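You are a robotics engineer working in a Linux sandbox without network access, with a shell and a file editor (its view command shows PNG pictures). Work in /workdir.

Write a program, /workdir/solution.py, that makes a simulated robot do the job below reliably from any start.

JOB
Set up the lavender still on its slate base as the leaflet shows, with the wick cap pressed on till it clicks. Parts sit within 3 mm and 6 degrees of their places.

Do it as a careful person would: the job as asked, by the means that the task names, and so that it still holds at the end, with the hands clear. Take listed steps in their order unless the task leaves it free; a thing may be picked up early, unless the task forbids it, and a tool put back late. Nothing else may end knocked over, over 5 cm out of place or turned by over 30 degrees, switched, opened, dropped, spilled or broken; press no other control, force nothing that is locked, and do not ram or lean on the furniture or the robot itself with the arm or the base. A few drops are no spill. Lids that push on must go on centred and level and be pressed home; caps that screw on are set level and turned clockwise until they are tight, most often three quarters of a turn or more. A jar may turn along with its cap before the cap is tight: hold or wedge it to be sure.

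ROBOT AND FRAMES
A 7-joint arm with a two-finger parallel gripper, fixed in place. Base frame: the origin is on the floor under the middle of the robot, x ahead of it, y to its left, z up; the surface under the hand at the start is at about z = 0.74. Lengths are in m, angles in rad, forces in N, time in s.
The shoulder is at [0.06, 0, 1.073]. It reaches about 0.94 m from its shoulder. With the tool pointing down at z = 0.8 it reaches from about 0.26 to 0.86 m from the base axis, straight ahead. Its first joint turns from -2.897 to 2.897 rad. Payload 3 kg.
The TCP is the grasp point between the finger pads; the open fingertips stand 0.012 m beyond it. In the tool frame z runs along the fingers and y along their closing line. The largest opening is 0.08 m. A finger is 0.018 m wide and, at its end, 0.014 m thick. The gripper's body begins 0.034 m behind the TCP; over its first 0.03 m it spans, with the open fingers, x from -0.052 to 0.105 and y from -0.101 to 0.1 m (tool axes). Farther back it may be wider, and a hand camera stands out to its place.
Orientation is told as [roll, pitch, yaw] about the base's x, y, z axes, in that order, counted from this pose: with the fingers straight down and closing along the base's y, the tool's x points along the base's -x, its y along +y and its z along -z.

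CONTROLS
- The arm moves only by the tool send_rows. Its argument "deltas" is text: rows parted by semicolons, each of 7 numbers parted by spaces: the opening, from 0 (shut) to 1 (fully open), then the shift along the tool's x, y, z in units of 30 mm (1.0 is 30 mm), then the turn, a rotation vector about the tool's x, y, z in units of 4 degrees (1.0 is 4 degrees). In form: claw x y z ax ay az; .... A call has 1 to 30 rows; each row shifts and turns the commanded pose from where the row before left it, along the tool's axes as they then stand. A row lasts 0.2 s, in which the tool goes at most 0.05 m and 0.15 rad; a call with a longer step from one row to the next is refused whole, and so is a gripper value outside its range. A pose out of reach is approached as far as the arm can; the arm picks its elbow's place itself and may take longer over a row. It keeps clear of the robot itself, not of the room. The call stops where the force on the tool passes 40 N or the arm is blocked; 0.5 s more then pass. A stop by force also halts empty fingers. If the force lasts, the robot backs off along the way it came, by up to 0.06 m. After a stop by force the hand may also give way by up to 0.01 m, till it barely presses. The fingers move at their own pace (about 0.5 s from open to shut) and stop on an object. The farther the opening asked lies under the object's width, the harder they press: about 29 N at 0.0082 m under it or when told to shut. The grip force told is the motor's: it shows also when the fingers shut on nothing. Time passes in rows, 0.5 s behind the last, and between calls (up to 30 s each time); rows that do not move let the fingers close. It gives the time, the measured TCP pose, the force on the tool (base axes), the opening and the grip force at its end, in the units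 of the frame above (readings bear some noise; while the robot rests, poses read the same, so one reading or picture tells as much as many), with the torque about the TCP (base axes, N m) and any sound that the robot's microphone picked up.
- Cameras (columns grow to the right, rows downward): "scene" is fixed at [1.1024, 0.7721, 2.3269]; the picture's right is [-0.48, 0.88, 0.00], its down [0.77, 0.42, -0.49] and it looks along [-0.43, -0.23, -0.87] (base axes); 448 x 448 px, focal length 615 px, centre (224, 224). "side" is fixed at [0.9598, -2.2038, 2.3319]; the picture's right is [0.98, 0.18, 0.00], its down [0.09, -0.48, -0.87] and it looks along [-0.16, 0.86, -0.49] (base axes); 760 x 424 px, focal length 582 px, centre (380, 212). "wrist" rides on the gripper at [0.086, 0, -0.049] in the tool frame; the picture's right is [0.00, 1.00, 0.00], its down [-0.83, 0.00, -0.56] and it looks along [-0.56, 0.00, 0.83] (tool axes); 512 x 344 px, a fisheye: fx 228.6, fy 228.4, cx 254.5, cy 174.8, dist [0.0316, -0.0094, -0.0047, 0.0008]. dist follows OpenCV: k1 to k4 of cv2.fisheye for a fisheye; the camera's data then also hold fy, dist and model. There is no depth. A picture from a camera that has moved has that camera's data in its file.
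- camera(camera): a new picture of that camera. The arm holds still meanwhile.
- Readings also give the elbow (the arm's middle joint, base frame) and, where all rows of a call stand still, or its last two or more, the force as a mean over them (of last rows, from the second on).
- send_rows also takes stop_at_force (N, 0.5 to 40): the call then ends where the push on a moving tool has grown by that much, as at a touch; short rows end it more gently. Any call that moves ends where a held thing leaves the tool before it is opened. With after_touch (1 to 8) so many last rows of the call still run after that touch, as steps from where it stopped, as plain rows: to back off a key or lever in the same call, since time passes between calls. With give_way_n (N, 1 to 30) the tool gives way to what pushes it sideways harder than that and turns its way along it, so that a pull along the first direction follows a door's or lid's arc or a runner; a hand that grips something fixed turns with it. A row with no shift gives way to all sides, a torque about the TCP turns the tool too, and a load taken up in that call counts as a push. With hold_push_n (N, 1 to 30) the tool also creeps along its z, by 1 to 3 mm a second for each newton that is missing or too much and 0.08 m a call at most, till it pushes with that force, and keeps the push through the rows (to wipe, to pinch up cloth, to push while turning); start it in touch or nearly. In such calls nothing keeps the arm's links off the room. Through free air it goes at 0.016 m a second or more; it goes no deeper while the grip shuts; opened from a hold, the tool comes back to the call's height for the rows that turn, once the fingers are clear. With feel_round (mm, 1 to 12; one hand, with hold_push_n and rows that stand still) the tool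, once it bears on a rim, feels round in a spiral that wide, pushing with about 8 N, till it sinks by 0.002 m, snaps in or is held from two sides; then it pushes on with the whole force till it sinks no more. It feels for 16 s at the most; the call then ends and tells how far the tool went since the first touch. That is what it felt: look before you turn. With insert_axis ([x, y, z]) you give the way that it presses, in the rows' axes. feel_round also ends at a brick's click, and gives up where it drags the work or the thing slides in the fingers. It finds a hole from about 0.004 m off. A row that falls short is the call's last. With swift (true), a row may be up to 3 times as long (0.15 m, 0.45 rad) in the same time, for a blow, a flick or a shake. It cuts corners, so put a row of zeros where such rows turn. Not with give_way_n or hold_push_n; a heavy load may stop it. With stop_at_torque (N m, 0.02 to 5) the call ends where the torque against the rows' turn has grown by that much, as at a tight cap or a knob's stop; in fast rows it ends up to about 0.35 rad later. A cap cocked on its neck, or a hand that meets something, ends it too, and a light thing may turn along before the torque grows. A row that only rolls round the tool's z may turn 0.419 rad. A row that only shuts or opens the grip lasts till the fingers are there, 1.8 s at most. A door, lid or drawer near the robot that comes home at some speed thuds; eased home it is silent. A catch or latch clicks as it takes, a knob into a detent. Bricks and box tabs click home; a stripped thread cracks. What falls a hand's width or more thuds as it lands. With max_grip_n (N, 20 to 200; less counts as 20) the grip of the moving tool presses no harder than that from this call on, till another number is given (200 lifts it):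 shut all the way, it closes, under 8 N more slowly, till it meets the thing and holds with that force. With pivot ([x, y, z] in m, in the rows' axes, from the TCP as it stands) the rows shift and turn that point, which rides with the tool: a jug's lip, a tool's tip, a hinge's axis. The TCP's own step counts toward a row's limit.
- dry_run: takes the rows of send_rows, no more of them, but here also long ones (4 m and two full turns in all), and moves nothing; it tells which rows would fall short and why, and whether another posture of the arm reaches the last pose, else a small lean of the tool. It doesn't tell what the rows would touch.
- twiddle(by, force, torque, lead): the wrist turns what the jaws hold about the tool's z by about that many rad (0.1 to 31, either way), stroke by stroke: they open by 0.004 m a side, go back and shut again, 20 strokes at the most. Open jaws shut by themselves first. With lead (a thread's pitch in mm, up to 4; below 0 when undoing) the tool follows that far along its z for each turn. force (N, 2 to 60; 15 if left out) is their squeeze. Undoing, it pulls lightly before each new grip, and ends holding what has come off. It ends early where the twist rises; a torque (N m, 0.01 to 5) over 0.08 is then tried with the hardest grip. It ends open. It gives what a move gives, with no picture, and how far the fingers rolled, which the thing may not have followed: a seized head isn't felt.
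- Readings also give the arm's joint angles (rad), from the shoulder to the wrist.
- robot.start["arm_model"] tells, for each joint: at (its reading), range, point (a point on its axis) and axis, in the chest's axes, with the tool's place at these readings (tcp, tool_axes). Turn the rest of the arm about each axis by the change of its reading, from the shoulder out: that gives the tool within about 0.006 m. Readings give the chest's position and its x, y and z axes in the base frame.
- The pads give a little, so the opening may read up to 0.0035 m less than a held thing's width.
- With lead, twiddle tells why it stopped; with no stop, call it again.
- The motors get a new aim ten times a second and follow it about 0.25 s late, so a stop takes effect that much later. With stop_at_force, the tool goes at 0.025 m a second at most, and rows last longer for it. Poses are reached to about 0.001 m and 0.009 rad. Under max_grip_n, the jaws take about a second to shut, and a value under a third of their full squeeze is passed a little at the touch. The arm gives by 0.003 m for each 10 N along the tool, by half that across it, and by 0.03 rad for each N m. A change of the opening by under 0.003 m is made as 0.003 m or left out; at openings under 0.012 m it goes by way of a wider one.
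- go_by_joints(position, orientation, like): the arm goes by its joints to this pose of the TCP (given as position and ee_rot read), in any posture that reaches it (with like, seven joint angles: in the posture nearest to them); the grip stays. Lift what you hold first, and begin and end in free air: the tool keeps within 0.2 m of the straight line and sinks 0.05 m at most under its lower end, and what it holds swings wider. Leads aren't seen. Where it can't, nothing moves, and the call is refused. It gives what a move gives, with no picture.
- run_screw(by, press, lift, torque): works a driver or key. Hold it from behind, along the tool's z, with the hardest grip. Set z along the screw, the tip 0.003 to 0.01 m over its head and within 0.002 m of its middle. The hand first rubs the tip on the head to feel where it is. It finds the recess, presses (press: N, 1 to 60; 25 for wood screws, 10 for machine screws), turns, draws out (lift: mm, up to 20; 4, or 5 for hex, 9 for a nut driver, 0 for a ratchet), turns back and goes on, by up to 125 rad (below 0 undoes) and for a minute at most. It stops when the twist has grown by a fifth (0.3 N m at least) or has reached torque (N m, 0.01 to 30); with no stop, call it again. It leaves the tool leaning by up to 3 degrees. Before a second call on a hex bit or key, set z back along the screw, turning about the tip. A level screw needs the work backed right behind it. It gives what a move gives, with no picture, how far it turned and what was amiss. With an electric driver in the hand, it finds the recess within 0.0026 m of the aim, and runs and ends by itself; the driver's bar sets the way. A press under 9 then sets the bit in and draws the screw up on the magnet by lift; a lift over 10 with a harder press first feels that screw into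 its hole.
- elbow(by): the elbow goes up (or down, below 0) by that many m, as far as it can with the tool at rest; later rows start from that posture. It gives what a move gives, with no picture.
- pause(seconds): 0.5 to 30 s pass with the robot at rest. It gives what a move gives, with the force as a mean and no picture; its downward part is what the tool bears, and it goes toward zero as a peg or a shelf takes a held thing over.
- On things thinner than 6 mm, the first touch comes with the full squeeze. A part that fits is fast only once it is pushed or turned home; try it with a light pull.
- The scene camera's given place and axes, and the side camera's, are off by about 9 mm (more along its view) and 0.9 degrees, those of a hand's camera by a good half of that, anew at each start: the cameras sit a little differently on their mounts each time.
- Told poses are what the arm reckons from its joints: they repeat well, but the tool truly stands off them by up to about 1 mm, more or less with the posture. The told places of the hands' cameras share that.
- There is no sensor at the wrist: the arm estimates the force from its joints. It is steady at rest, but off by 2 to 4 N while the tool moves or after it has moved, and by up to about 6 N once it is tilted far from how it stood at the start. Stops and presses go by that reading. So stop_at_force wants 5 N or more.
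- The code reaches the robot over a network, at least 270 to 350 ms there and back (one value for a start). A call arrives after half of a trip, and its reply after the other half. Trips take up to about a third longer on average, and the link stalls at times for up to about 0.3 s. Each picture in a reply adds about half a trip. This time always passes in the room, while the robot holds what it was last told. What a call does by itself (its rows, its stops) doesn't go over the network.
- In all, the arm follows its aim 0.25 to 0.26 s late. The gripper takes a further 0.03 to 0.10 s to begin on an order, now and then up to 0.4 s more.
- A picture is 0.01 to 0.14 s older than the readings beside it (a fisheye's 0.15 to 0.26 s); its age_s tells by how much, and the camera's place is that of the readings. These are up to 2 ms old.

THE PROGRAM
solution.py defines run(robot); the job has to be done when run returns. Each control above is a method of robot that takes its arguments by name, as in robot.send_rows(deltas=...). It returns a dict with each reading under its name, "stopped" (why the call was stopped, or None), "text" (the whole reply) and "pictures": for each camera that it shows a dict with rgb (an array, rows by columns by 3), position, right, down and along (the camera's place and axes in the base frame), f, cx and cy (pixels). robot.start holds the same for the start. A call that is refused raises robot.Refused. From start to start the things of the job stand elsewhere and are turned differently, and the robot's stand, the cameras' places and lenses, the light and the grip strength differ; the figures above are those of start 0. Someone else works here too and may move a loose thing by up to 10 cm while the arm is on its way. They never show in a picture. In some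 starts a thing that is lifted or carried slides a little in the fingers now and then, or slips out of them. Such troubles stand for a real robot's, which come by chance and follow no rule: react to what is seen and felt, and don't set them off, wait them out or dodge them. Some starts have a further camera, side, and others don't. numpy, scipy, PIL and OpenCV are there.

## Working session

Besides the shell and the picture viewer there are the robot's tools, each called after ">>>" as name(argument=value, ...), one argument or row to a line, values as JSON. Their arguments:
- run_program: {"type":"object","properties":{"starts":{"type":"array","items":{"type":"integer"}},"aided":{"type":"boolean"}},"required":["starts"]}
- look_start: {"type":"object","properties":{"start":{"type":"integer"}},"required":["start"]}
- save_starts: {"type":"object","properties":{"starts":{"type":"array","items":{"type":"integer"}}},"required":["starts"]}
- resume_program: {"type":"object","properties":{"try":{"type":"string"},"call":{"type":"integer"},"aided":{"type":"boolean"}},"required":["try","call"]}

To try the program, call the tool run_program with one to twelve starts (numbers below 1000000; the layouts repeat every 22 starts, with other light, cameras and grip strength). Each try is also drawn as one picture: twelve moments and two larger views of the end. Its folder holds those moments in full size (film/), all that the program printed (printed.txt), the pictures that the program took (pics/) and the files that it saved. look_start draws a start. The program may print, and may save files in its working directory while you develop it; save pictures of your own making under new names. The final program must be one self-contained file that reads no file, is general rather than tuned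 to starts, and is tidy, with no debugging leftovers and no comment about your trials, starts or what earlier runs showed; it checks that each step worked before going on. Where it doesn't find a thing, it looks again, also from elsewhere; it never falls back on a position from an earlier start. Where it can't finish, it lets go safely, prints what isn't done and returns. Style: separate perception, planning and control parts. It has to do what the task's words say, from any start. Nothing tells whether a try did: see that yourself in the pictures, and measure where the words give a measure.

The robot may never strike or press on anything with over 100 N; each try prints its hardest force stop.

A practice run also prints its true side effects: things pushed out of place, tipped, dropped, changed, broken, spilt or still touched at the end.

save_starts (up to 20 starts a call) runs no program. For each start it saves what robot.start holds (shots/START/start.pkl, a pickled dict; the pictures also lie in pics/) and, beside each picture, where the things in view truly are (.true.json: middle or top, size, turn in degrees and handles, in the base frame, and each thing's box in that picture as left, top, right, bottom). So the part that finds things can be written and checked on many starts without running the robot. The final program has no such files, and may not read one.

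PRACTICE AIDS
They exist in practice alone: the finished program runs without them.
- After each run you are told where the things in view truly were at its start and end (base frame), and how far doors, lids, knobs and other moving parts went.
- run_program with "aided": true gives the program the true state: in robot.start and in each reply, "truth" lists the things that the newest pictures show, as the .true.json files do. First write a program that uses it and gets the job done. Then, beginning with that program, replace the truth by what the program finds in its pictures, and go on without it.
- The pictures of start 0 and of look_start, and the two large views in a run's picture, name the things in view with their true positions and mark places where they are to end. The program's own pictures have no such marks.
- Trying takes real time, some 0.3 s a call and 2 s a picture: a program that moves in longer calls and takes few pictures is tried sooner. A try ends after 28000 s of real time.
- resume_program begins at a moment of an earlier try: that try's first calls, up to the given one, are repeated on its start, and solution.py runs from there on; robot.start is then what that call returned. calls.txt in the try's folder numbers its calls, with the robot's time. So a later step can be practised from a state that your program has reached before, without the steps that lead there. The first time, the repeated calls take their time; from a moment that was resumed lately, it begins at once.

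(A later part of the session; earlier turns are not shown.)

```bash
cd /workdir; cat dev/src/c4_scene.py
```

```text
ON_TABLE = [2 * MM, 2 * MM, 0, 0, 0, 0.005]
IN_SEAT = [2 * MM, 2 * MM, 0.3 * MM, 0.005, 0.005, 0.05]
IN_HAND = [2 * MM, MM, 2 * MM, 0.02, 0.03, 0.04]
ANY_WAY = [4 * MM, 4 * MM, 4 * MM, 0.12, 0.12, 0.12]
SITS_WELL = 0.8
CLOSE_BY = 0.09
FLAT_TOP = 18 * MM


def fit_freely(body, views, others, reach=6 * MM):
    """Fits a body that may have shifted and tilted a little in any way."""
    guess, _ = search(body, views, shifts_within(reach, 1.5 * MM, rise=reach), others)
    return refine(guess, views, ANY_WAY, others, reaches=(5, 4, 3, 2, 1.5, 1.5))


def fit_load(load, view):
    """Where the view shows the load, which may have slid or turned between the pads."""
    local = copy.copy(view)
    local.tool, local.camera = np.eye(4), inverse(view.tool) @ view.camera
    down = -upward(view.tool)
    along_pads = grid(np.arange(-9, 9.1, 0.7), [0], np.arange(-4, 12.1, 0.7)).reshape(-1, 3) * MM
    frames = [tip(pitch) @ load.frame for pitch in np.radians([0, -4, 4, -8, 8])]
    if load.shape is RING:
        frames += [load.frame @ spin(turn) for turn in np.radians([-4, -2, 2, 4])]
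    guesses = [search(Body(load.shape, frame), [local], along_pads)[0] for frame in frames]
    guesses += [search(load, [local], np.outer(np.arange(*depths, 0.5), down) * MM)[0]
                for depths in ((1.5, 12), (12, 24))]

    def weighed(guess):
        """The fit's merit falls with how unusual such a slide is."""
        body, shown = refine(guess, [local], IN_HAND, reaches=(3, 3, 2, 2, 1.5, 1.5))
        slide = body.frame @ inverse(load.frame)
        shift = slide[:3, 3] / MM
        drop, aside = shift @ down, abs(np.cross(shift, down)[1])
        doubt = (0.03 * (guess is not load) + 0.002 * abs(drop) + 0.02 * max(-drop, 0)
                 + 0.008 * aside + 0.008 * abs(np.degrees(rotvec_of(slide)[1])))
        return body, 0.6 * shown + 0.4 * search(body, [local], np.zeros((1, 3)))[1] - doubt

    fits = [weighed(guess) for guess in (load, *guesses)]
    body, merit = best_of(fits)
    moves = apply(body.frame, load.shape.hull) - apply(load.frame, load.shape.hull)
    dev_note("load", held=load, kept=fits[0][1], merit=merit, slid=body.frame @ inverse(load.frame), most=np.abs(moves).max() * 1000)  # DEV
    return body if np.abs(moves).max() > 1.6 * MM else load


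def misfit(frame, place, shape):
    """How far a part is from its place, as a share of what the job allows."""
    off = inverse(place) @ frame
    yaw = wrapped(yaw_of(off), shape.period) if shape.period else 0
    distance = np.linalg.norm(apply(off, shape.middle) - shape.middle)
    return max(distance / (3 * MM), np.hypot(tilt_of(off), yaw) / np.radians(6))


def in_sight(body, views, others):
    """The views that show enough of the body's outline to judge it by."""
    near = [view for view in nearest_views(views, body, 4)
            if np.linalg.norm(view.eye - body.middle) < 0.5]
    return [view for view in near if Outline(view, body, others).outer.sum() > 30]


def rests_of(shape):
    """The shape in each way that it may come to rest, on the table or on something flat."""
    if shape is LEG:
        standing = [laid_out(LEG).frame]
    else:
        standing = [upright(height * UP) for height in (0, FLAT_TOP) if shape is not PIPE]
    lying = [raised(rest, height) for rest in shape.fallen_rests() for height in (0, FLAT_TOP)]
    return [Body(shape, frame) for frame in standing + lying]


def fit_colours(body, views):
    """Shifts and turns the body in any way till the views show its colours best."""
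    shape, random = body.shape, np.random.default_rng(0)
    picks = {colour: random.choice(np.flatnonzero(shape.colours == colour), 60)
             for colour in np.unique(shape.colours)}
    for spread in (1, 0.8, 0.6, 0.4, 0.3, 0.2):
        changes = spread * random.normal(size=(400, 6)) * np.repeat([6 * MM, 0.22], 3)
        frames = np.array([body.moved(change).frame for change in changes])
        scores = np.zeros(len(frames))
        for (colour, pick), view in itertools.product(picks.items(), views):
            points, normals = (vectors[pick] @ frames[:, :3, :3].swapaxes(1, 2)
                               for vectors in (shape.points, shape.normals))
            points += frames[:, None, :3, 3]
            facing = np.sum(normals * unit(view.eye - points), -1) > 0
            odds = sample(view.odds[colour], view.project(points))
            weight = np.sqrt(np.mean(shape.colours == colour))
            scores += weight * (odds * facing).sum(1) / (facing.sum(1) + 1)
        body = body.moved(changes[np.argsort(-scores)[:12]].mean(0))
    return body


def propped(body, views, others):
    """The best fit near this body that needn't rest flat; it counts a little less."""
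    views = nearest_views(views, body, 4)

    def weighed(frame):
        fitted, shown = fit_freely(Body(body.shape, frame), views, others, reach=4 * MM)
        return fitted, shown * np.sqrt(colour_share(fitted, views, others)) - 0.08

    fits = [weighed(body.frame), weighed(fit_colours(body, views).frame)]
    if body.shape in (RING, COIL):
        rolls = np.arange(0.5, body.shape.period, 0.5)
        fits += [weighed(fits[1][0].frame @ spin(roll)) for roll in rolls]
    return best_of(fits + [weighed(best_of(fits)[0].frame @ spin(roll)) for roll in (-0.2, 0, 0.2)])


def mouth_shown(beaker, views):
    """How clearly the beaker is darker inside its rim, where the views look into it."""
    circle = heading(np.linspace(0, 2 * np.pi, 16, endpoint=False))
    marks = apply(beaker.frame, (np.array([18.5, 13])[:, None, None] * circle + 42 * UP) * MM)
    evidence = 0.0
    for view in nearest_views(views, beaker, 4):
        rim, inside = tint(sample(view.rgb, view.project(marks)))[..., 0].mean(1)
        looking_in = max(unit(view.eye - marks[0, 0]) @ beaker.frame[:3, 2], 0)
        evidence += (rim - inside - 0.12) * looking_in
    return evidence


def right_way_round(beaker, views):
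    """The beaker's outline is nearly the same from either end, so its mouth has to tell."""
    flipped = Body(BEAKER, beaker.frame @ turned(np.eye(4), (0, np.pi, 0), BEAKER.middle))
    return max(beaker, flipped, key=lambda way: mouth_shown(way, views))


def is_possible(body, others):
    """The models of the slate and the holders have no holes, so a part may stand in those."""
    return not any(body.runs_into(other) for other in around(body.frame, others)
                   if not (other.shape in (SLATE, RACK, STAND) and tilt_of(body.frame) < 0.15))


def stray_fits(volume, views, shape, others, seeds):
    """Fits for a part that may have fallen or been moved. `seeds` are frames worth trying."""
    flat = [body for body in others if body.shape in (SLATE, RACK)]
    bodies = [Body(shape, frame) for frame in seeds]
    for rest in rests_of(shape):
        is_raised = rest.footprint[0, 2] > 5 * MM
        bodies += [body for body in volume.candidates(rest, 30, [])
                   if any(base.covers(body.middle[None])[0] for base in flat) == is_raised][:4]
    fits = [weigh(body, views, around(body.frame, others)) for body in bodies]
    fits = [(body, quality * (0.88 if tilt_of(body.frame) > 2.4 else 1)) for body, quality in fits]
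    best = []
    for body, quality in sorted(fits, key=lambda fit: -fit[1]):
        if any(np.linalg.norm(body.middle - other.middle) < shape.extent for other, _ in best):
            continue
        options = [(body, quality)]
        if len(best) < 3 and 0.12 < quality < 0.72 and len(nearest_views(views, body, 2)) == 2:
            options.append(propped(body, views, around(body.frame, others)))
        options = [fit for fit in options if is_possible(fit[0], others)]
        if options:
            best.append(best_of(options))
    return [(right_way_round(body, views) if shape is BEAKER else body, quality)
            for body, quality in best]


class Scene:
    """What is known of the things on the table. Placed parts count from the slate."""

    def __init__(self, steps):
        self.steps, self.slate, self.ground = steps, None, None
        self.fixtures, self.loose, self.placed, self.finished = [], [], {}, set()
        self.rack_holes, self.last_rests = [], defaultdict(list)
        self.leads, self.hunches = [], []

    @property
    def level(self):
        return self.slate.frame[2, 3] if self.slate else TABLE_LEVEL

    def built(self, *without):
        return [Body(part.shape, self.slate.frame @ part.frame)
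                for name, part in self.placed.items() if name not in without]

    def bodies(self, *without):
        """All that is known, except these loose bodies and the parts placed in these steps."""
        known = [self.slate, *self.fixtures, *self.loose, *self.built(*without)]
        return [body for body in known if body not in (None, *without)]

    def near(self, frame, *without):
        return around(frame, self.bodies(*without))

    def loose_near(self, body):
        """The loose body that now stands for this one."""
        return min((other for other in self.loose if other.shape is body.shape),
                   key=lambda other: gap(other.frame, body.frame))

    def missing(self):
        """The steps whose parts are neither in their places nor known to lie about."""
        stock, missing = Counter(body.shape for body in self.loose), []
        for step in self.steps:
            stock[step.shape] -= step.name not in self.placed
            if step.name not in self.placed and stock[step.shape] < 0:
                missing.append(step)
        return missing

    def open_steps(self, shape):
        """The steps for parts of this shape whose places are empty and ready."""
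        return [step for step in self.steps if step.shape is shape and step.name not in self.placed
                and all(name in self.placed for name in step.supports)]

    def empty_holders(self, shape):
        """The frames in which a part that can't stand by itself can be put away. The coil's
        socket holds the pipe by its long end, whichever way the other end points."""
        holders = self.rack_holes if shape is LEG else []
        if shape is PIPE:
            holders = [body.frame for body in self.fixtures if body.shape is STAND]
            yaws = yaw_of(self.slate.frame) + np.radians(range(45, 316, 15))
            holders += [upright(body.frame[:3, 3] + 72 * MM * UP, yaw) @ pose(-DROP * MM)
                        for body in self.built() if body.shape is COIL for yaw in yaws]
        return [frame for frame in holders
                if not any(body.stands and gap(body.frame, frame) < 10 * MM for body in self.loose)]

    def seat(self, step):
        """The step's place, moved along with what it rests on where that stands clearly off."""
        places = {other.name: other.place for other in self.steps}
        offsets = [(self.placed[name].frame - places[name])[:3, 3] * [1, 1, 0]
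                   for name in step.supports]
        offset = np.mean(offsets or [np.zeros(3)], 0)
        return shifted(step.place, unit(offset) * max(np.linalg.norm(offset) - 0.7 * MM, 0))

    def aim(self, step):
        """What a placed part is judged against. The cap centres itself on the burner."""
        return self.seat(step) if step.shape is CAP else step.place

    def forget(self, body):
        """Stops counting on a loose body, but keeps its frame as one worth trying."""
        self.loose.remove(body)
        self.last_rests[body.shape].append(body.frame)

    def take_stock(self, views, middle, reach):
        """Brings the loose things up to date with views of a stretch of the table. Tells
        whether everything is accounted for; if not, `leads` holds fits to look at closely."""
        volume = ColourVolume(views, middle, reach, self.level)
        if not self.still_there(self.slate, views):
            slate = find_slate(volume, views)
            if slate is None:
                return False
            self.slate = slate
        self.fixtures = [body for body in self.fixtures
                         if body.shape is RACK or self.still_there(body, views)]
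        if not self.fixture(LEAFLET):
            self.fixtures += filter(None, [find_leaflet(volume, views, [self.slate])])
        for body in [body for body in self.loose if not self.still_there(body, views)]:
            self.forget(body)
        if self.ground is None:
            self.find_laid_out(volume, views)
        else:
            for step in self.missing():
                self.find_stray(step.shape, views, middle, reach)
        wanted = [step.shape for step in self.missing()]
        wanted += [PIPE_IN_STAND] * (PIPE in wanted)
        self.leads = [fit for fit in self.leads if fit[0].shape in wanted and fit[1] > WORTH_A_LOOK
                      and is_possible(fit[0], self.loose)]
        dev_scene(self)  # DEV
        return not wanted

    def inspect_near(self, views, spot):
        """Measures the placed parts near a spot that nothing stands over, from the top down."""
        if self.still_there(self.slate, views):
            for step in reversed(self.steps):
                if (step.name in self.placed and not self.is_covered(step)
                        and level_gap(self.slate.frame @ step.place, pose(spot)) < 2 * CLOSE_BY):
                    self.inspect(step, views)

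    def is_covered(self, step):
        """Whether another placed part rests on this one or stands over it."""
        return any(step.name in other.supports
                   or (level_gap(other.place, step.place) < MM
                       and other.place[2, 3] > step.place[2, 3])
                   for other in self.steps if other.name in self.placed)

    def fixture(self, shape):
        return next((body for body in self.fixtures if body.shape is shape), None)

    def still_there(self, body, views):
        others = self.bodies(body)
        views = in_sight(body, views, others)
        quality = settle(body, views, 3 * MM, others)[1] if len(views) > 1 else 1.0
        if quality < 0.5: dev_note("doubt", shape=_names()[body.shape], body=body, quality=quality)  # DEV
        return quality > PLAUSIBLE

    def inspect(self, step, views):
        """Measures a placed part. One that sits badly counts as loose again if it can be
        taken off; one that isn't there counts as missing."""
        part = Body(step.shape, self.slate.frame @ self.placed[step.name].frame)
        others = self.near(part.frame, step.name)
        views = in_sight(part, views, others)
        if len(views) < 2:
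            return
        (seated, seated_shown), (free, free_shown) = (refine(part, views, IN_SEAT, others),
                                                      fit_freely(part, views, others))
        seen = free if free_shown > seated_shown + 0.1 else seated
        off = misfit(seen.frame, self.slate.frame @ self.aim(step), step.shape)
        dev_note("inspect", name=step.name, seated_shown=seated_shown, free_shown=free_shown, off=off, part=inverse(self.slate.frame @ step.place) @ seen.frame)  # DEV
        if max(seated_shown, free_shown) < 0.25:
            self.unplace(step)
        elif off > (1.0 if step.name in self.finished else SITS_WELL) and not step.drop:
            self.unplace(step)
            self.loose.append(seen)
        else:
            frame = shifted(part.frame, seen.middle - part.middle)
            self.placed[step.name] = Body(step.shape, inverse(self.slate.frame) @ frame)

    def unplace(self, step):
        del self.placed[step.name]
        self.finished.discard(step.name)

    def set_stand(self, frame):
        self.fixtures = [body for body in self.fixtures if body.shape is not STAND]
        self.fixtures.append(Body(STAND, frame))

    def find_laid_out(self, volume, views):
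        """Looks for the parts as they stand at the start."""
        wanted = [PIPE_IN_STAND if step.shape is PIPE else step.shape for step in self.missing()]
        found, doubtful = find_parts(volume, views, wanted, self.bodies())
        self.leads += doubtful
        for body in found:
            if body.shape is PIPE_IN_STAND:
                self.set_stand(body.frame)
                body = Body(PIPE, body.frame)
            self.loose.append(body)
        if not self.missing():
            self.rack_holes = [body.frame for body in self.loose if body.shape is LEG]
            legs = np.array(self.rack_holes)[:, :2, 3]
            x, y = np.linalg.svd(legs - legs.mean(0))[2][0]
            self.fixtures.append(Body(RACK, upright((*legs.mean(0), self.level), np.arctan2(y, x))))
            self.ground = np.array([body.middle[:2] for body in self.bodies()])

    def find_stray(self, shape, views, middle, reach):
        """Looks for a missing part, wherever and however it lies. Only a good fit near the
        middle of the views is taken; poorer ones there are kept as hunches."""
        known = [body for body in self.bodies() if body.shape is not STAND]
        views = [unexplained(view, known) for view in views]
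        volume = ColourVolume(views, middle, reach, self.level)
        seeds = [self.slate.frame @ step.place for step in self.open_steps(shape)]
        seeds += self.last_rests[shape][-3:] + self.rack_holes * (shape is LEG)
        if shape is PIPE:
            for body in find_parts(volume, views, [PIPE_IN_STAND], known)[0]:
                self.set_stand(body.frame)
                seeds.append(body.frame)
        fits = stray_fits(volume, views, shape, self.bodies(), seeds)
        close = [fit for fit in fits if np.linalg.norm(fit[0].middle[:2] - middle[:2]) < CLOSE_BY]
        dev_note("stray", shape=_names()[shape], body=best_of(fits)[0], quality=best_of(fits)[1], close=best_of(close)[1], middle=np.array(middle))  # DEV
        body, quality = best_of(close)
        if quality > CERTAIN:
            self.accept(body)
        else:
            self.leads += fits
            self.hunches += close

    def accept(self, body):
        """Counts a part that was found as placed if it is in a place of its kind, else as loose."""
        for step in self.open_steps(body.shape):
            off = misfit(body.frame, self.slate.frame @ step.place, body.shape)
            if off < (2 if step.drop else SITS_WELL):
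                self.placed[step.name] = Body(body.shape, inverse(self.slate.frame) @ body.frame)
                return
        self.loose.append(body)

    def go_by_hunches(self):
        """Takes the best hunches for the missing parts. Tells whether none is missing then."""
        for step in self.missing():
            body, quality = best_of(fit for fit in self.hunches if fit[0].shape is step.shape
                                    and is_possible(fit[0], self.loose))
            if quality > SURE:
                self.accept(body)
        return not self.missing()
```

```bash
cd /workdir; cat dev/src/f1_job.py dev/src/g_dev.py
```

```text
# ======================================================================================
# The job
# ======================================================================================

class Scout:
    """Carries the camera about to find things."""

    SURVEY_HEIGHT = 1.05
    # Azimuth (degrees) and distance from the shoulder.
    SURVEY_STOPS = [(0, 0.40), (24, 0.40), (48, 0.40), (72, 0.40), (96, 0.40),
                    (92, 0.62), (70, 0.62), (48, 0.62), (26, 0.62), (4, 0.62)]
    SURVEY_STRETCH = (0.4, 0.4), 0.6
    # Over a spot: drawn in by, twist, pitch.
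    CALIBRATION_STOPS = [(0.03, -1.4, 0), (0, 0, 0.35), (0.05, 0, -0.15),
                         (0, 1.5, 0), (0, 3.0, 0), (0, 3.0, -0.3)]
    ROUND_STOPS = [(0, -1.4, 0), (0.02, 0, 0), (0, 1.5, 0), (0, 3.0, 0)]
    # Where a stop is hard to reach: higher by, leaning outward by, drawn in by.
    MAKESHIFTS = np.array(list(itertools.product(
        (0, 0.04, 0.08, 0.12), (0, 0.15, 0.3, 0.45), (0, -0.05, 0.05, 0.1))))

    def __init__(self, station):
        self.station, self.scene, self.surveys = station, station.scene, 0

    def views_from(self, tools):
        station, views = self.station, []
        station.hand.set_fingers(Hand.SPAN)
        for tool in tools:
            path = station.route(tool)
            try:
                if path is not None:
                    station.hand.travel(path)
                    views.append(station.camera.look())
            except Blocked:
                station.hand.withdraw()
        return views

    def survey(self):
        """Views of the whole table, from other places each time."""
        aside, twist = [(0, 0), (10, 0.7), (-8, -0.7)][self.surveys % 3]
        self.surveys += 1
        arm, height = self.station.arm, self.SURVEY_HEIGHT
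        return self.views_from(arm.tool_at(np.radians(azimuth + aside), distance, height, twist)
                               for azimuth, distance in self.SURVEY_STOPS)

    def look_round(self, spot, stops=ROUND_STOPS):
        """Close views of a spot from all sides. Where the arm needs it, the hand stays
        higher, leans outward or stands off the spot."""
        arm, scene, tools = self.station.arm, self.scene, []
        azimuth, distance = arm.polar(pose(spot) @ DOWN)[:2]
        tops = [body.cloud()[:, 2].max() for body in scene.near(pose(spot))
                if body.shape is not LEAFLET]
        height = max(0.16, max(tops, default=0) + 0.045 - scene.level)
        costs = np.abs(self.MAKESHIFTS) @ [10, 2, 10]
        for drawn_in, twist, pitch in stops:
            options = []
            for rise, lean, off in self.MAKESHIFTS:
                back = drawn_in + off + (height + rise) * np.tan(lean)
                options.append(arm.tool_at(azimuth, distance - back, scene.level + height + rise,
                                           twist, -lean * np.sin(twist),
                                           pitch - lean * np.cos(twist)))
            tools.append(options[np.argmin(0.4 * arm.solve(options)[0] + costs)])
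        return self.views_from(tools)

    def explore(self):
        """Finds the slate, calibrates the camera on it and finds the parts."""
        camera, scene = self.station.camera, self.scene
        for _ in range(4):
            scene.slate, scene.fixtures = None, []
            views = self.survey()
            camera.learn_colours(views)
            if self.find_base(views) and self.calibrate(views):
                break
        else:
            raise Trouble("the slate wasn't found")
        found = scene.take_stock(views, *self.SURVEY_STRETCH) or self.follow_leads([])
        if not (found or any(self.search() for _ in range(3))):
            raise Trouble(f"not to be found: {', '.join(step.name for step in scene.missing())}")

    def find_base(self, views):
        scene = self.scene
        volume = ColourVolume(views, *self.SURVEY_STRETCH, scene.level)
        scene.slate = find_slate(volume, views)
        if scene.slate:
            scene.fixtures += filter(None, [find_leaflet(volume, views, [scene.slate])])
        return scene.slate

    def calibrate(self, earlier_views):
        views = self.look_round(self.scene.slate.middle, self.CALIBRATION_STOPS)
        camera, slate = self.station.camera, self.scene.slate
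        for _ in range(3):
            mount, slate, spread = calibrate(views, slate)
            dev_note("cal", spread=spread, mount=mount, slate=slate.frame)  # DEV
            camera.remount(mount if spread < 2 else CAMERA_MOUNT, views + earlier_views)
        self.scene.slate = slate
        return spread < 0.35

    def examine(self, spot, visited):
        visited.append(spot[:2])
        views = self.look_round(spot)
        self.scene.inspect_near(views, spot)
        return bool(views) and self.scene.take_stock(views, spot, 0.22)

    def follow_leads(self, visited):
        """Looks closer at the likeliest spots not yet visited, till all is accounted for."""
        for _ in range(3):
            lead, _ = best_of(fit for fit in self.scene.leads if all(
                np.linalg.norm(fit[0].middle[:2] - spot) > 0.05 for spot in visited))
            if lead is None:
                return False
            if self.examine(lead.middle, visited):
                return True
        return False

    def search(self, spot=None):
        """Looks round the spot and then, while something is missing, all over the table.
        Tells whether everything is accounted for."""
        scene, visited = self.scene, []
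        scene.leads, scene.hunches = [], []
        return (spot is not None and (self.examine(spot, visited) or self.follow_leads(visited))
                or scene.take_stock(self.survey(), *self.SURVEY_STRETCH)
                or self.follow_leads(visited) or scene.go_by_hunches())


class Fitter:
    """Takes parts and sets them down. The load is the held part in the tool's frame."""

    SEATED = 1.8 * MM

    def __init__(self, station):
        self.station, self.hand, self.scene = station, station.hand, station.scene
        self.look = station.camera.look
        self.transfer, self.load, self.load_as_taken = None, None, None

    # ---- Taking a part -------------------------------------------------------------------

    def line_up(self, plan):
        """Brings the hand over the part of the transfer that `plan` gives and finds the part
        there exactly. Where it turns out to be turned or shifted, plans again."""
        scene, turn = self.scene, np.pi
        for _ in range(5):
            self.transfer = transfer = plan()
            if transfer is None:
                raise Trouble("there is no way to take the part")
            expected, grip = transfer.body, transfer.grip
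            self.hand.set_fingers(grip.opening)
            self.station.go(grip.backed_off(transfer.tool(expected)))
            if not (expected.stands and expected.shape in (RING, COIL)):
                turn = 0.12
            views, others = [self.look()], scene.near(expected.frame, expected)
            body, quality = settle(expected, views, 6 * MM, others, turn)
            if quality < 0.55:
                body, quality = best_of([(body, quality), settle(expected, views, 14 * MM, others)])
            dev_note("look", body=body, was=expected, quality=quality, grip=grip.tool, cost=transfer.cost, to=transfer.step and transfer.step.name)  # DEV
            if quality < PLAUSIBLE:
                raise Trouble("a part isn't where it was", expected.middle)
            scene.loose[scene.loose.index(expected)] = transfer.body = body
            if (angle_between(expected.frame, body.frame) < 0.1
                    and gap(expected.frame, body.frame) < 7 * MM):
                return transfer
            turn = 0.12
        raise Trouble("a part can't be made out", expected.middle)

    def take(self):
        hand, transfer = self.hand, self.transfer
        body, grip = transfer.body, transfer.grip
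        goal = transfer.tool(body)
        way = goal[:3, :3] @ grip.way
        hand.approach(goal, np.array([40, 22, 8, 0]) * MM, way)
        if gap(hand.tool, goal) > 2.5 * MM or not hand.grasp(grip.width):
            hand.set_fingers(grip.opening)
            hand.withdraw(way=way)
            raise Blocked("the fingers didn't get hold of a part", body.middle)
        view = self.look()
        self.scene.forget(body)
        held = inverse(view.tool) @ body.frame @ transfer.turn
        dev_note("shut", held=held, shown=refine(body, [view], IN_SEAT)[1])  # DEV
        centred = (inverse(grip.tool) - held)[1, 3]
        self.load = self.load_as_taken = Body(body.shape, shifted(held, (0, centred, 0)))
        hand.withdraw()

    # ---- Setting it down -----------------------------------------------------------------

    def check_load(self):
        view = self.look()
        self.load = fit_load(self.load, view)
        return view

    def carry(self, target, depth):
        """Brings the load over the target. Gives a view from there."""
        self.station.go(raised(target @ inverse(self.load.frame), depth + HEADROOM), self.load)
        return self.check_load()

    def slate_in(self, view, *in_front):
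        scene = self.scene
        slate, shown = refine(scene.slate, [view], ON_TABLE, [*in_front, *scene.built()])
        dev_note("slate", slate=slate, was=scene.slate, shown=shown)  # DEV
        if shown < 0.45:
            raise Trouble("the slate isn't where it was", scene.slate.middle)
        if gap(slate.frame, scene.slate.frame) > 1.5 * MM:
            scene.slate = slate
        return slate

    def insert(self, target, depth, feel):
        """Lowers the load into its seat at the target. Gives how far it then stands proud."""
        hand, goal = self.hand, target @ inverse(self.load.frame)

        def proud():
            return (hand.tool @ self.load.frame - target)[2, 3]

        if (hand.approach(goal, depth + np.array([16, 8, 2.5]) * MM)
                and not hand.sink((hand.tool - goal)[2, 3] + 8 * MM)):
            self.load = self.load_as_taken
            dev_note("sunk", touched=False)  # DEV
            return np.inf
        dev_note("sunk", proud=proud() * 1000, miss=(hand.tool @ self.load.frame - target)[:3, 3])  # DEV
        if proud() > self.SEATED:
            self.check_load()
        if proud() > self.SEATED:
            hand.press(10)
            dev_note("pushed", proud=proud() * 1000)  # DEV
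        if proud() > self.SEATED and feel:
            hand.press(10, rows=5, feel_round=4)
            dev_note("felt", proud=proud() * 1000, text=hand.reading["text"])  # DEV
        return proud()

    def hover(self, target):
        """Lowers the load to a target at which it is to touch nothing."""
        goal = target @ inverse(self.load.frame)
        return 0.0 if self.hand.approach(goal, np.array([24, 16, 11, 5, 0]) * MM) else np.inf

    def install(self):
        scene, hand, step = self.scene, self.hand, self.transfer.step
        turn = inverse(raised(scene.slate.frame @ step.place, step.drop)) @ self.transfer.target
        place = scene.seat(step) @ turn
        for attempt in range(3):
            view = self.carry(scene.slate.frame @ place, step.depth)
            slate = self.slate_in(view, Body(step.shape, view.tool @ self.load.frame))
            if step.drop:
                proud = self.hover(raised(slate.frame @ place, step.drop))
            else:
                proud = self.insert(slate.frame @ place, step.depth, feel=attempt > 0)
            if (proud < np.clip(0.4 * step.depth, self.SEATED, 4.5 * MM)
                    or step.shape is CAP and hand.heard_click):
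                break
            hand.withdraw(step.depth + HEADROOM)
        else:
            raise Trouble(f"the {step.name} won't go in", slate.middle)
        hand.let_go(self.transfer.grip)
        scene.placed[step.name] = Body(step.shape, place)
        if proud > self.SEATED and step.shape is not CAP:
            raise Trouble(f"the {step.name} may sit high", (slate.frame @ place)[:3, 3])

    def set_down(self, target, anyway=False):
        """Sets the load down on the table or in a holder; it has to be found again."""
        for attempt in range(3):
            if attempt:
                self.hand.withdraw(SETTING_DEPTH + HEADROOM)
            self.carry(target, SETTING_DEPTH)
            if self.insert(target, SETTING_DEPTH, feel=attempt > 0) < 6 * MM:
                break
        else:
            if not anyway:
                raise Blocked("a part can't be set down there", target[:3, 3])
        self.hand.let_go(self.transfer.grip)
        self.scene.last_rests[self.load.shape].append(target)

    # ---- Finishing and checking a step ---------------------------------------------------

    def measure(self, step):
        """The placed part, as a view from where the hand is shows it."""
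        scene, view = self.scene, self.look()
        slate, others = self.slate_in(view), scene.built(step.name)
        part = Body(step.shape, slate.frame @ scene.placed[step.name].frame)
        part, _ = search(part, [view], shifts_within(3 * MM if step.drop else MM, 0.5 * MM), others)
        part, shown = refine(part, [view], IN_SEAT, others)
        dev_note("measure", off=inverse(slate.frame @ step.place) @ part.frame, shown=shown, misfit=misfit(part.frame, slate.frame @ scene.aim(step), step.shape))  # DEV
        if shown < 0.35:
            raise Trouble(f"the {step.name} isn't seen in its place", part.middle)
        scene.placed[step.name] = Body(step.shape, inverse(slate.frame) @ part.frame)
        return misfit(part.frame, slate.frame @ scene.aim(step), step.shape)

    def stance_over(self, step, height, opening):
        """Brings the hand over a placed part. Gives the pose at which the lowest edge of
        the fingertips is at this height on the part's axis."""
        part = Body(step.shape, self.scene.slate.frame @ self.scene.placed[step.name].frame)
        grips = [Grip(tool, opening - 14 * MM, upward(tool))
                 for pitch in np.radians(range(-32, 33, 8))
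                 for tool in [pose(height * UP) @ tip(pitch) @ DOWN
                              @ pose((9 * MM * np.sign(pitch), 0, -12 * MM))]]
        planner = self.station.planner(step.name)
        transfer = planner.transfer([part], grips, part.frame @ part.shape.turns())
        if transfer is None:
            raise Trouble(f"the {step.name} can't be reached")
        self.hand.set_fingers(opening)
        self.station.go(raised(transfer.tool(part), 30 * MM))
        return transfer.tool(part)

    def touch(self, goal):
        hand = self.hand
        if hand.approach(goal, np.array([16, 8, 3]) * MM) and hand.sink(8 * MM):
            return
        hand.withdraw()
        raise Trouble("the fingertips didn't meet the part where it should be")

    def press_home(self, step):
        """Presses on the cap, to both sides of its wick, till it clicks."""
        hand = self.hand
        self.touch(self.stance_over(step, 18 * MM, 12.5 * MM))
        for force in (12, 18, 22, 26, 30):
            if hand.heard_click:
                break
            hand.press(force)
        dev_note("pressed", clicked=hand.heard_click, force=force)  # DEV
        hand.withdraw()
        if not hand.heard_click:
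            raise Trouble(f"the {step.name} didn't click")

    def centre(self, step):
        """Slides a part that was let fall to the middle of its place with a light touch."""
        scene = self.scene
        goal = self.stance_over(step, step.shape.high[2], 0)
        self.touch(goal)
        off = (scene.placed[step.name].frame - step.place)[:3, 3] * [1, 1, 0]
        self.hand.press(4, -scene.slate.frame[:3, :3] @ off)
        self.hand.withdraw()
        self.hand.set_fingers(Hand.SPAN)

    def finish(self, step):
        """Checks that the part sits well, and does what is left to do for it."""
        off = self.measure(step)
        for _ in range(4):
            if step.drop and off > 0.6:
                self.centre(step)
                off = self.measure(step)
        if off > SITS_WELL:
            spot = apply(self.scene.slate.frame, step.place[:3, 3])
            raise Trouble(f"the {step.name} sits badly", spot)
        if step.shape is CAP and not self.hand.heard_click:
            self.press_home(step)


class Job:
    """Takes the leaflet's steps in their order and deals with what goes wrong."""

    ROUNDS_A_STEP = 12

    def __init__(self, robot):
        self.station = Station(robot)
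        self.scout, self.fitter = Scout(self.station), Fitter(self.station)
        self.hand, self.scene = self.station.hand, self.station.scene
        self.strategy = Strategy(self.station.arm, self.scene, self.hand)
        self.looked_ahead = False

    def undone(self):
        return [step for step in self.scene.steps if step.name not in self.scene.finished]

    def move_part(self, plan):
        """One transfer, as `plan` gives it. If it fails, the part goes back to where it was."""
        fitter = self.fitter
        try:
            transfer = fitter.line_up(plan)
            fitter.take()
            if transfer.step:
                fitter.install()
            else:
                fitter.set_down(transfer.target)
                self.scout.search(apply(transfer.target, transfer.body.shape.middle))
        except Trouble as trouble:
            if isinstance(trouble, Blocked):
                self.strategy.shunned.append(fitter.transfer)
            if self.hand.held_width:
                self.hand.withdraw(30 * MM)
                fitter.set_down(transfer.body.frame @ transfer.turn, anyway=True)
                self.scene.loose.append(transfer.body)
            body = fitter.transfer and fitter.transfer.body
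            if body in self.scene.loose and not body.stands:
                self.scene.forget(body)
            raise

    def look_ahead(self):
        """Before the still grows tall, moves a part out from behind it."""
        body = self.strategy.part_walled_in()
        self.looked_ahead = body is None or self.strategy.aside(body) is None
        if not self.looked_ahead:
            self.move_part(lambda: self.strategy.aside(self.scene.loose_near(body)))

    def advance(self):
        """Finishes a part that has been placed, or else moves the next one."""
        undone = self.undone()
        step = next((step for step in undone if step.name in self.scene.placed), undone[0])
        if step.name in self.scene.placed:
            self.fitter.finish(step)
            self.scene.finished.add(step.name)
            self.strategy.shunned.clear()
        elif step.shape is LEG and not self.looked_ahead:
            self.look_ahead()
        else:
            self.move_part(lambda: self.strategy.next_transfer(step))
        if not self.undone():
            self.scout.search(self.scene.slate.middle)

    def run(self):
        self.scout.explore()
        rounds = Counter()
        while self.undone():
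            name = self.undone()[0].name
            DEV["step"] = name  # DEV
            dev_state(self)  # DEV
            rounds[name] += 1
            if rounds[name] > self.ROUNDS_A_STEP:
                raise Trouble(f"the {name} has been tried often enough")
            try:
                self.advance()
            except Trouble as trouble:
                print(f"At the {name}: {trouble}.")
                dev_note("trouble", what=str(trouble), tool=self.hand.tool)  # DEV
                dev_scene(self.scene, "before")  # DEV
                spot = self.hand.tool[:3, 3] if trouble.spot is None else trouble.spot
                self.step_back(40 * MM)
                self.scout.search(spot)

    def step_back(self, height=0.1):
        """Sets down whatever is still held, and takes the hand away."""
        hand = self.hand
        if hand.held_width:
            hand.sink(hand.tool[2, 3] - self.scene.level)
            hand.set_fingers(hand.width + 14 * MM)
        hand.withdraw(height)


def run(robot):
    DEV["on"] = True; DEV["start"] = {k: v for k, v in robot.start.items() if k in ("arm_model", "chest position")}  # DEV
    job = Job(robot)
    for part in (job.run, job.step_back):
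        try:
            part()
        except (Trouble, robot.Refused) as trouble:
            print(f"Stopped: {trouble}.")
    undone = [step.name for step in job.undone()]
    print(f"Not done: {', '.join(undone)}." if undone else "The still is set up.")
import pickle as _pickle, sys as _sys, time as _time, resource as _resource  # DEV
DEV = dict(calls=0, pics=0, on=False)  # DEV
def _fmt(v):  # DEV
    if isinstance(v, Body): v = v.frame  # DEV
    if isinstance(v, np.ndarray) and v.shape == (4, 4): return f"{np.round(v[:3, 3] * 1000, 1).tolist()}/{np.round(np.degrees(rotvec_of(v)), 1).tolist()}"  # DEV
    if isinstance(v, np.ndarray): return str(np.round(v * 1000, 1).tolist())  # DEV
    if isinstance(v, float): return f"{v:.3g}"  # DEV
    if isinstance(v, str) and "\n" in v: return " | ".join(l for l in v.split("\n") if not l.startswith(("clock", "position", "ee_rot", "wrist_t", "gripper_", "joint", "elbow", "chest", "contact_f")))  # DEV
    return str(v)  # DEV
def _names(): return {v: k for k, v in globals().items() if isinstance(v, Shape)}  # DEV
def _log(entry, line):  # DEV
    if not DEV["on"]:  # DEV
        if DEV.get("print"): print(line)  # DEV
        return  # DEV
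    with open("log.pkl", "ab") as f: _pickle.dump(entry, f)  # DEV
    with open("log.txt", "a") as f: f.write(line + "\n")  # DEV
def dev_call(hand, rows, options):  # DEV
    r = hand.reading; DEV["calls"] += 1  # DEV
    _log(dict(kind="call", rows=np.array(rows), options=options, reading={k: v for k, v in r.items() if k != "pictures"}),  # DEV
         f"   c{DEV['calls']} t{r['clock']} n{len(rows)} { {k: v for k, v in options.items() if k != 'insert_axis'} or ''} p{r['position']} F{r['contact_force']} w{r['gripper_width']} g{r['gripper_force']} {_fmt(r['text'])}")  # DEV
def dev_picture(camera, view, reply):  # DEV
    f = _sys._getframe(2); tag = f.f_code.co_name; DEV["calls"] += 1; DEV["pics"] += 1  # DEV
    _log(dict(kind="pic", tag=tag, step=DEV.get("step"), picture=reply["pictures"]["wrist"], tool=view.tool, opening=view.opening, truth=reply.get("truth"), mount=camera.mount, table=camera.table),  # DEV
         f"   pic {DEV['pics'] - 1} {tag} {_resource.getrusage(0).ru_maxrss // 1024}MB")  # DEV
def dev_note(kind, **what):  # DEV
    _log(dict(kind=kind, step=DEV.get("step"), **{k: v.frame if isinstance(v, Body) else v for k, v in what.items()}), f"{kind} [{DEV.get('step')}] " + " ".join(f"{k}={_fmt(v)}" for k, v in what.items()))  # DEV
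def dev_scene(scene, kind="scene"):  # DEV
    n = _names(); pack = lambda bodies: [(n[b.shape], b.frame) for b in bodies]  # DEV
    _log(dict(kind=kind, step=DEV.get("step"), slate=scene.slate and scene.slate.frame, fixtures=pack(scene.fixtures), loose=pack(scene.loose), placed={k: b.frame for k, b in scene.placed.items()}, ground=scene.ground),  # DEV
         kind + f" placed {len(scene.placed)} missing {[s.name for s in scene.missing()]} " + " ".join(f"{n[b.shape]}{np.round(b.middle, 3).tolist()}t{np.degrees(tilt_of(b.frame)):.0f}" for b in scene.loose if not b.stands))  # DEV
def dev_state(job):  # DEV
    dev_scene(job.scene, "state"); s = job.scene; c = job.station.camera; n = _names()  # DEV
    _log(dict(kind="more", call=DEV["calls"], step=DEV["step"], finished=set(s.finished), rack_holes=s.rack_holes, last_rests={n[k]: v for k, v in s.last_rests.items()}, mount=c.mount, table=c.table, offsets=c.offsets, click=job.hand.heard_click, start=DEV.get("start")), f"round at call {DEV['calls']}")  # DEV
def dev_drop(station, path, load):  # DEV
    if load is None or not DEV.get("drops"): return  # DEV
    name = _names()[load.shape]  # DEV
    if name not in DEV["drops"] or DEV["rng"].random() > (0.35 if name == "LEG" else 1): return  # DEV
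    DEV["drops"].remove(name); hand = station.hand  # DEV
    k = int(DEV["rng"].uniform(0, 0.75) * len(path)); poses = [hand.tool, *path[:k + 2]]  # DEV
    steps = [inverse(a) @ b for a, b in zip(poses, poses[1:])]; w = hand.width + 10 * MM  # DEV
    dev_note("drop", name=name, at=poses[-1] @ load.frame, k=k, n=len(path))  # DEV
    hand.held_width = None; hand.send(steps + [np.eye(4)], [0] * (len(steps) - 2) + [w] * 3); hand.asked = w  # DEV
    raise Trouble("a part slipped out of the fingers")  # DEV
```

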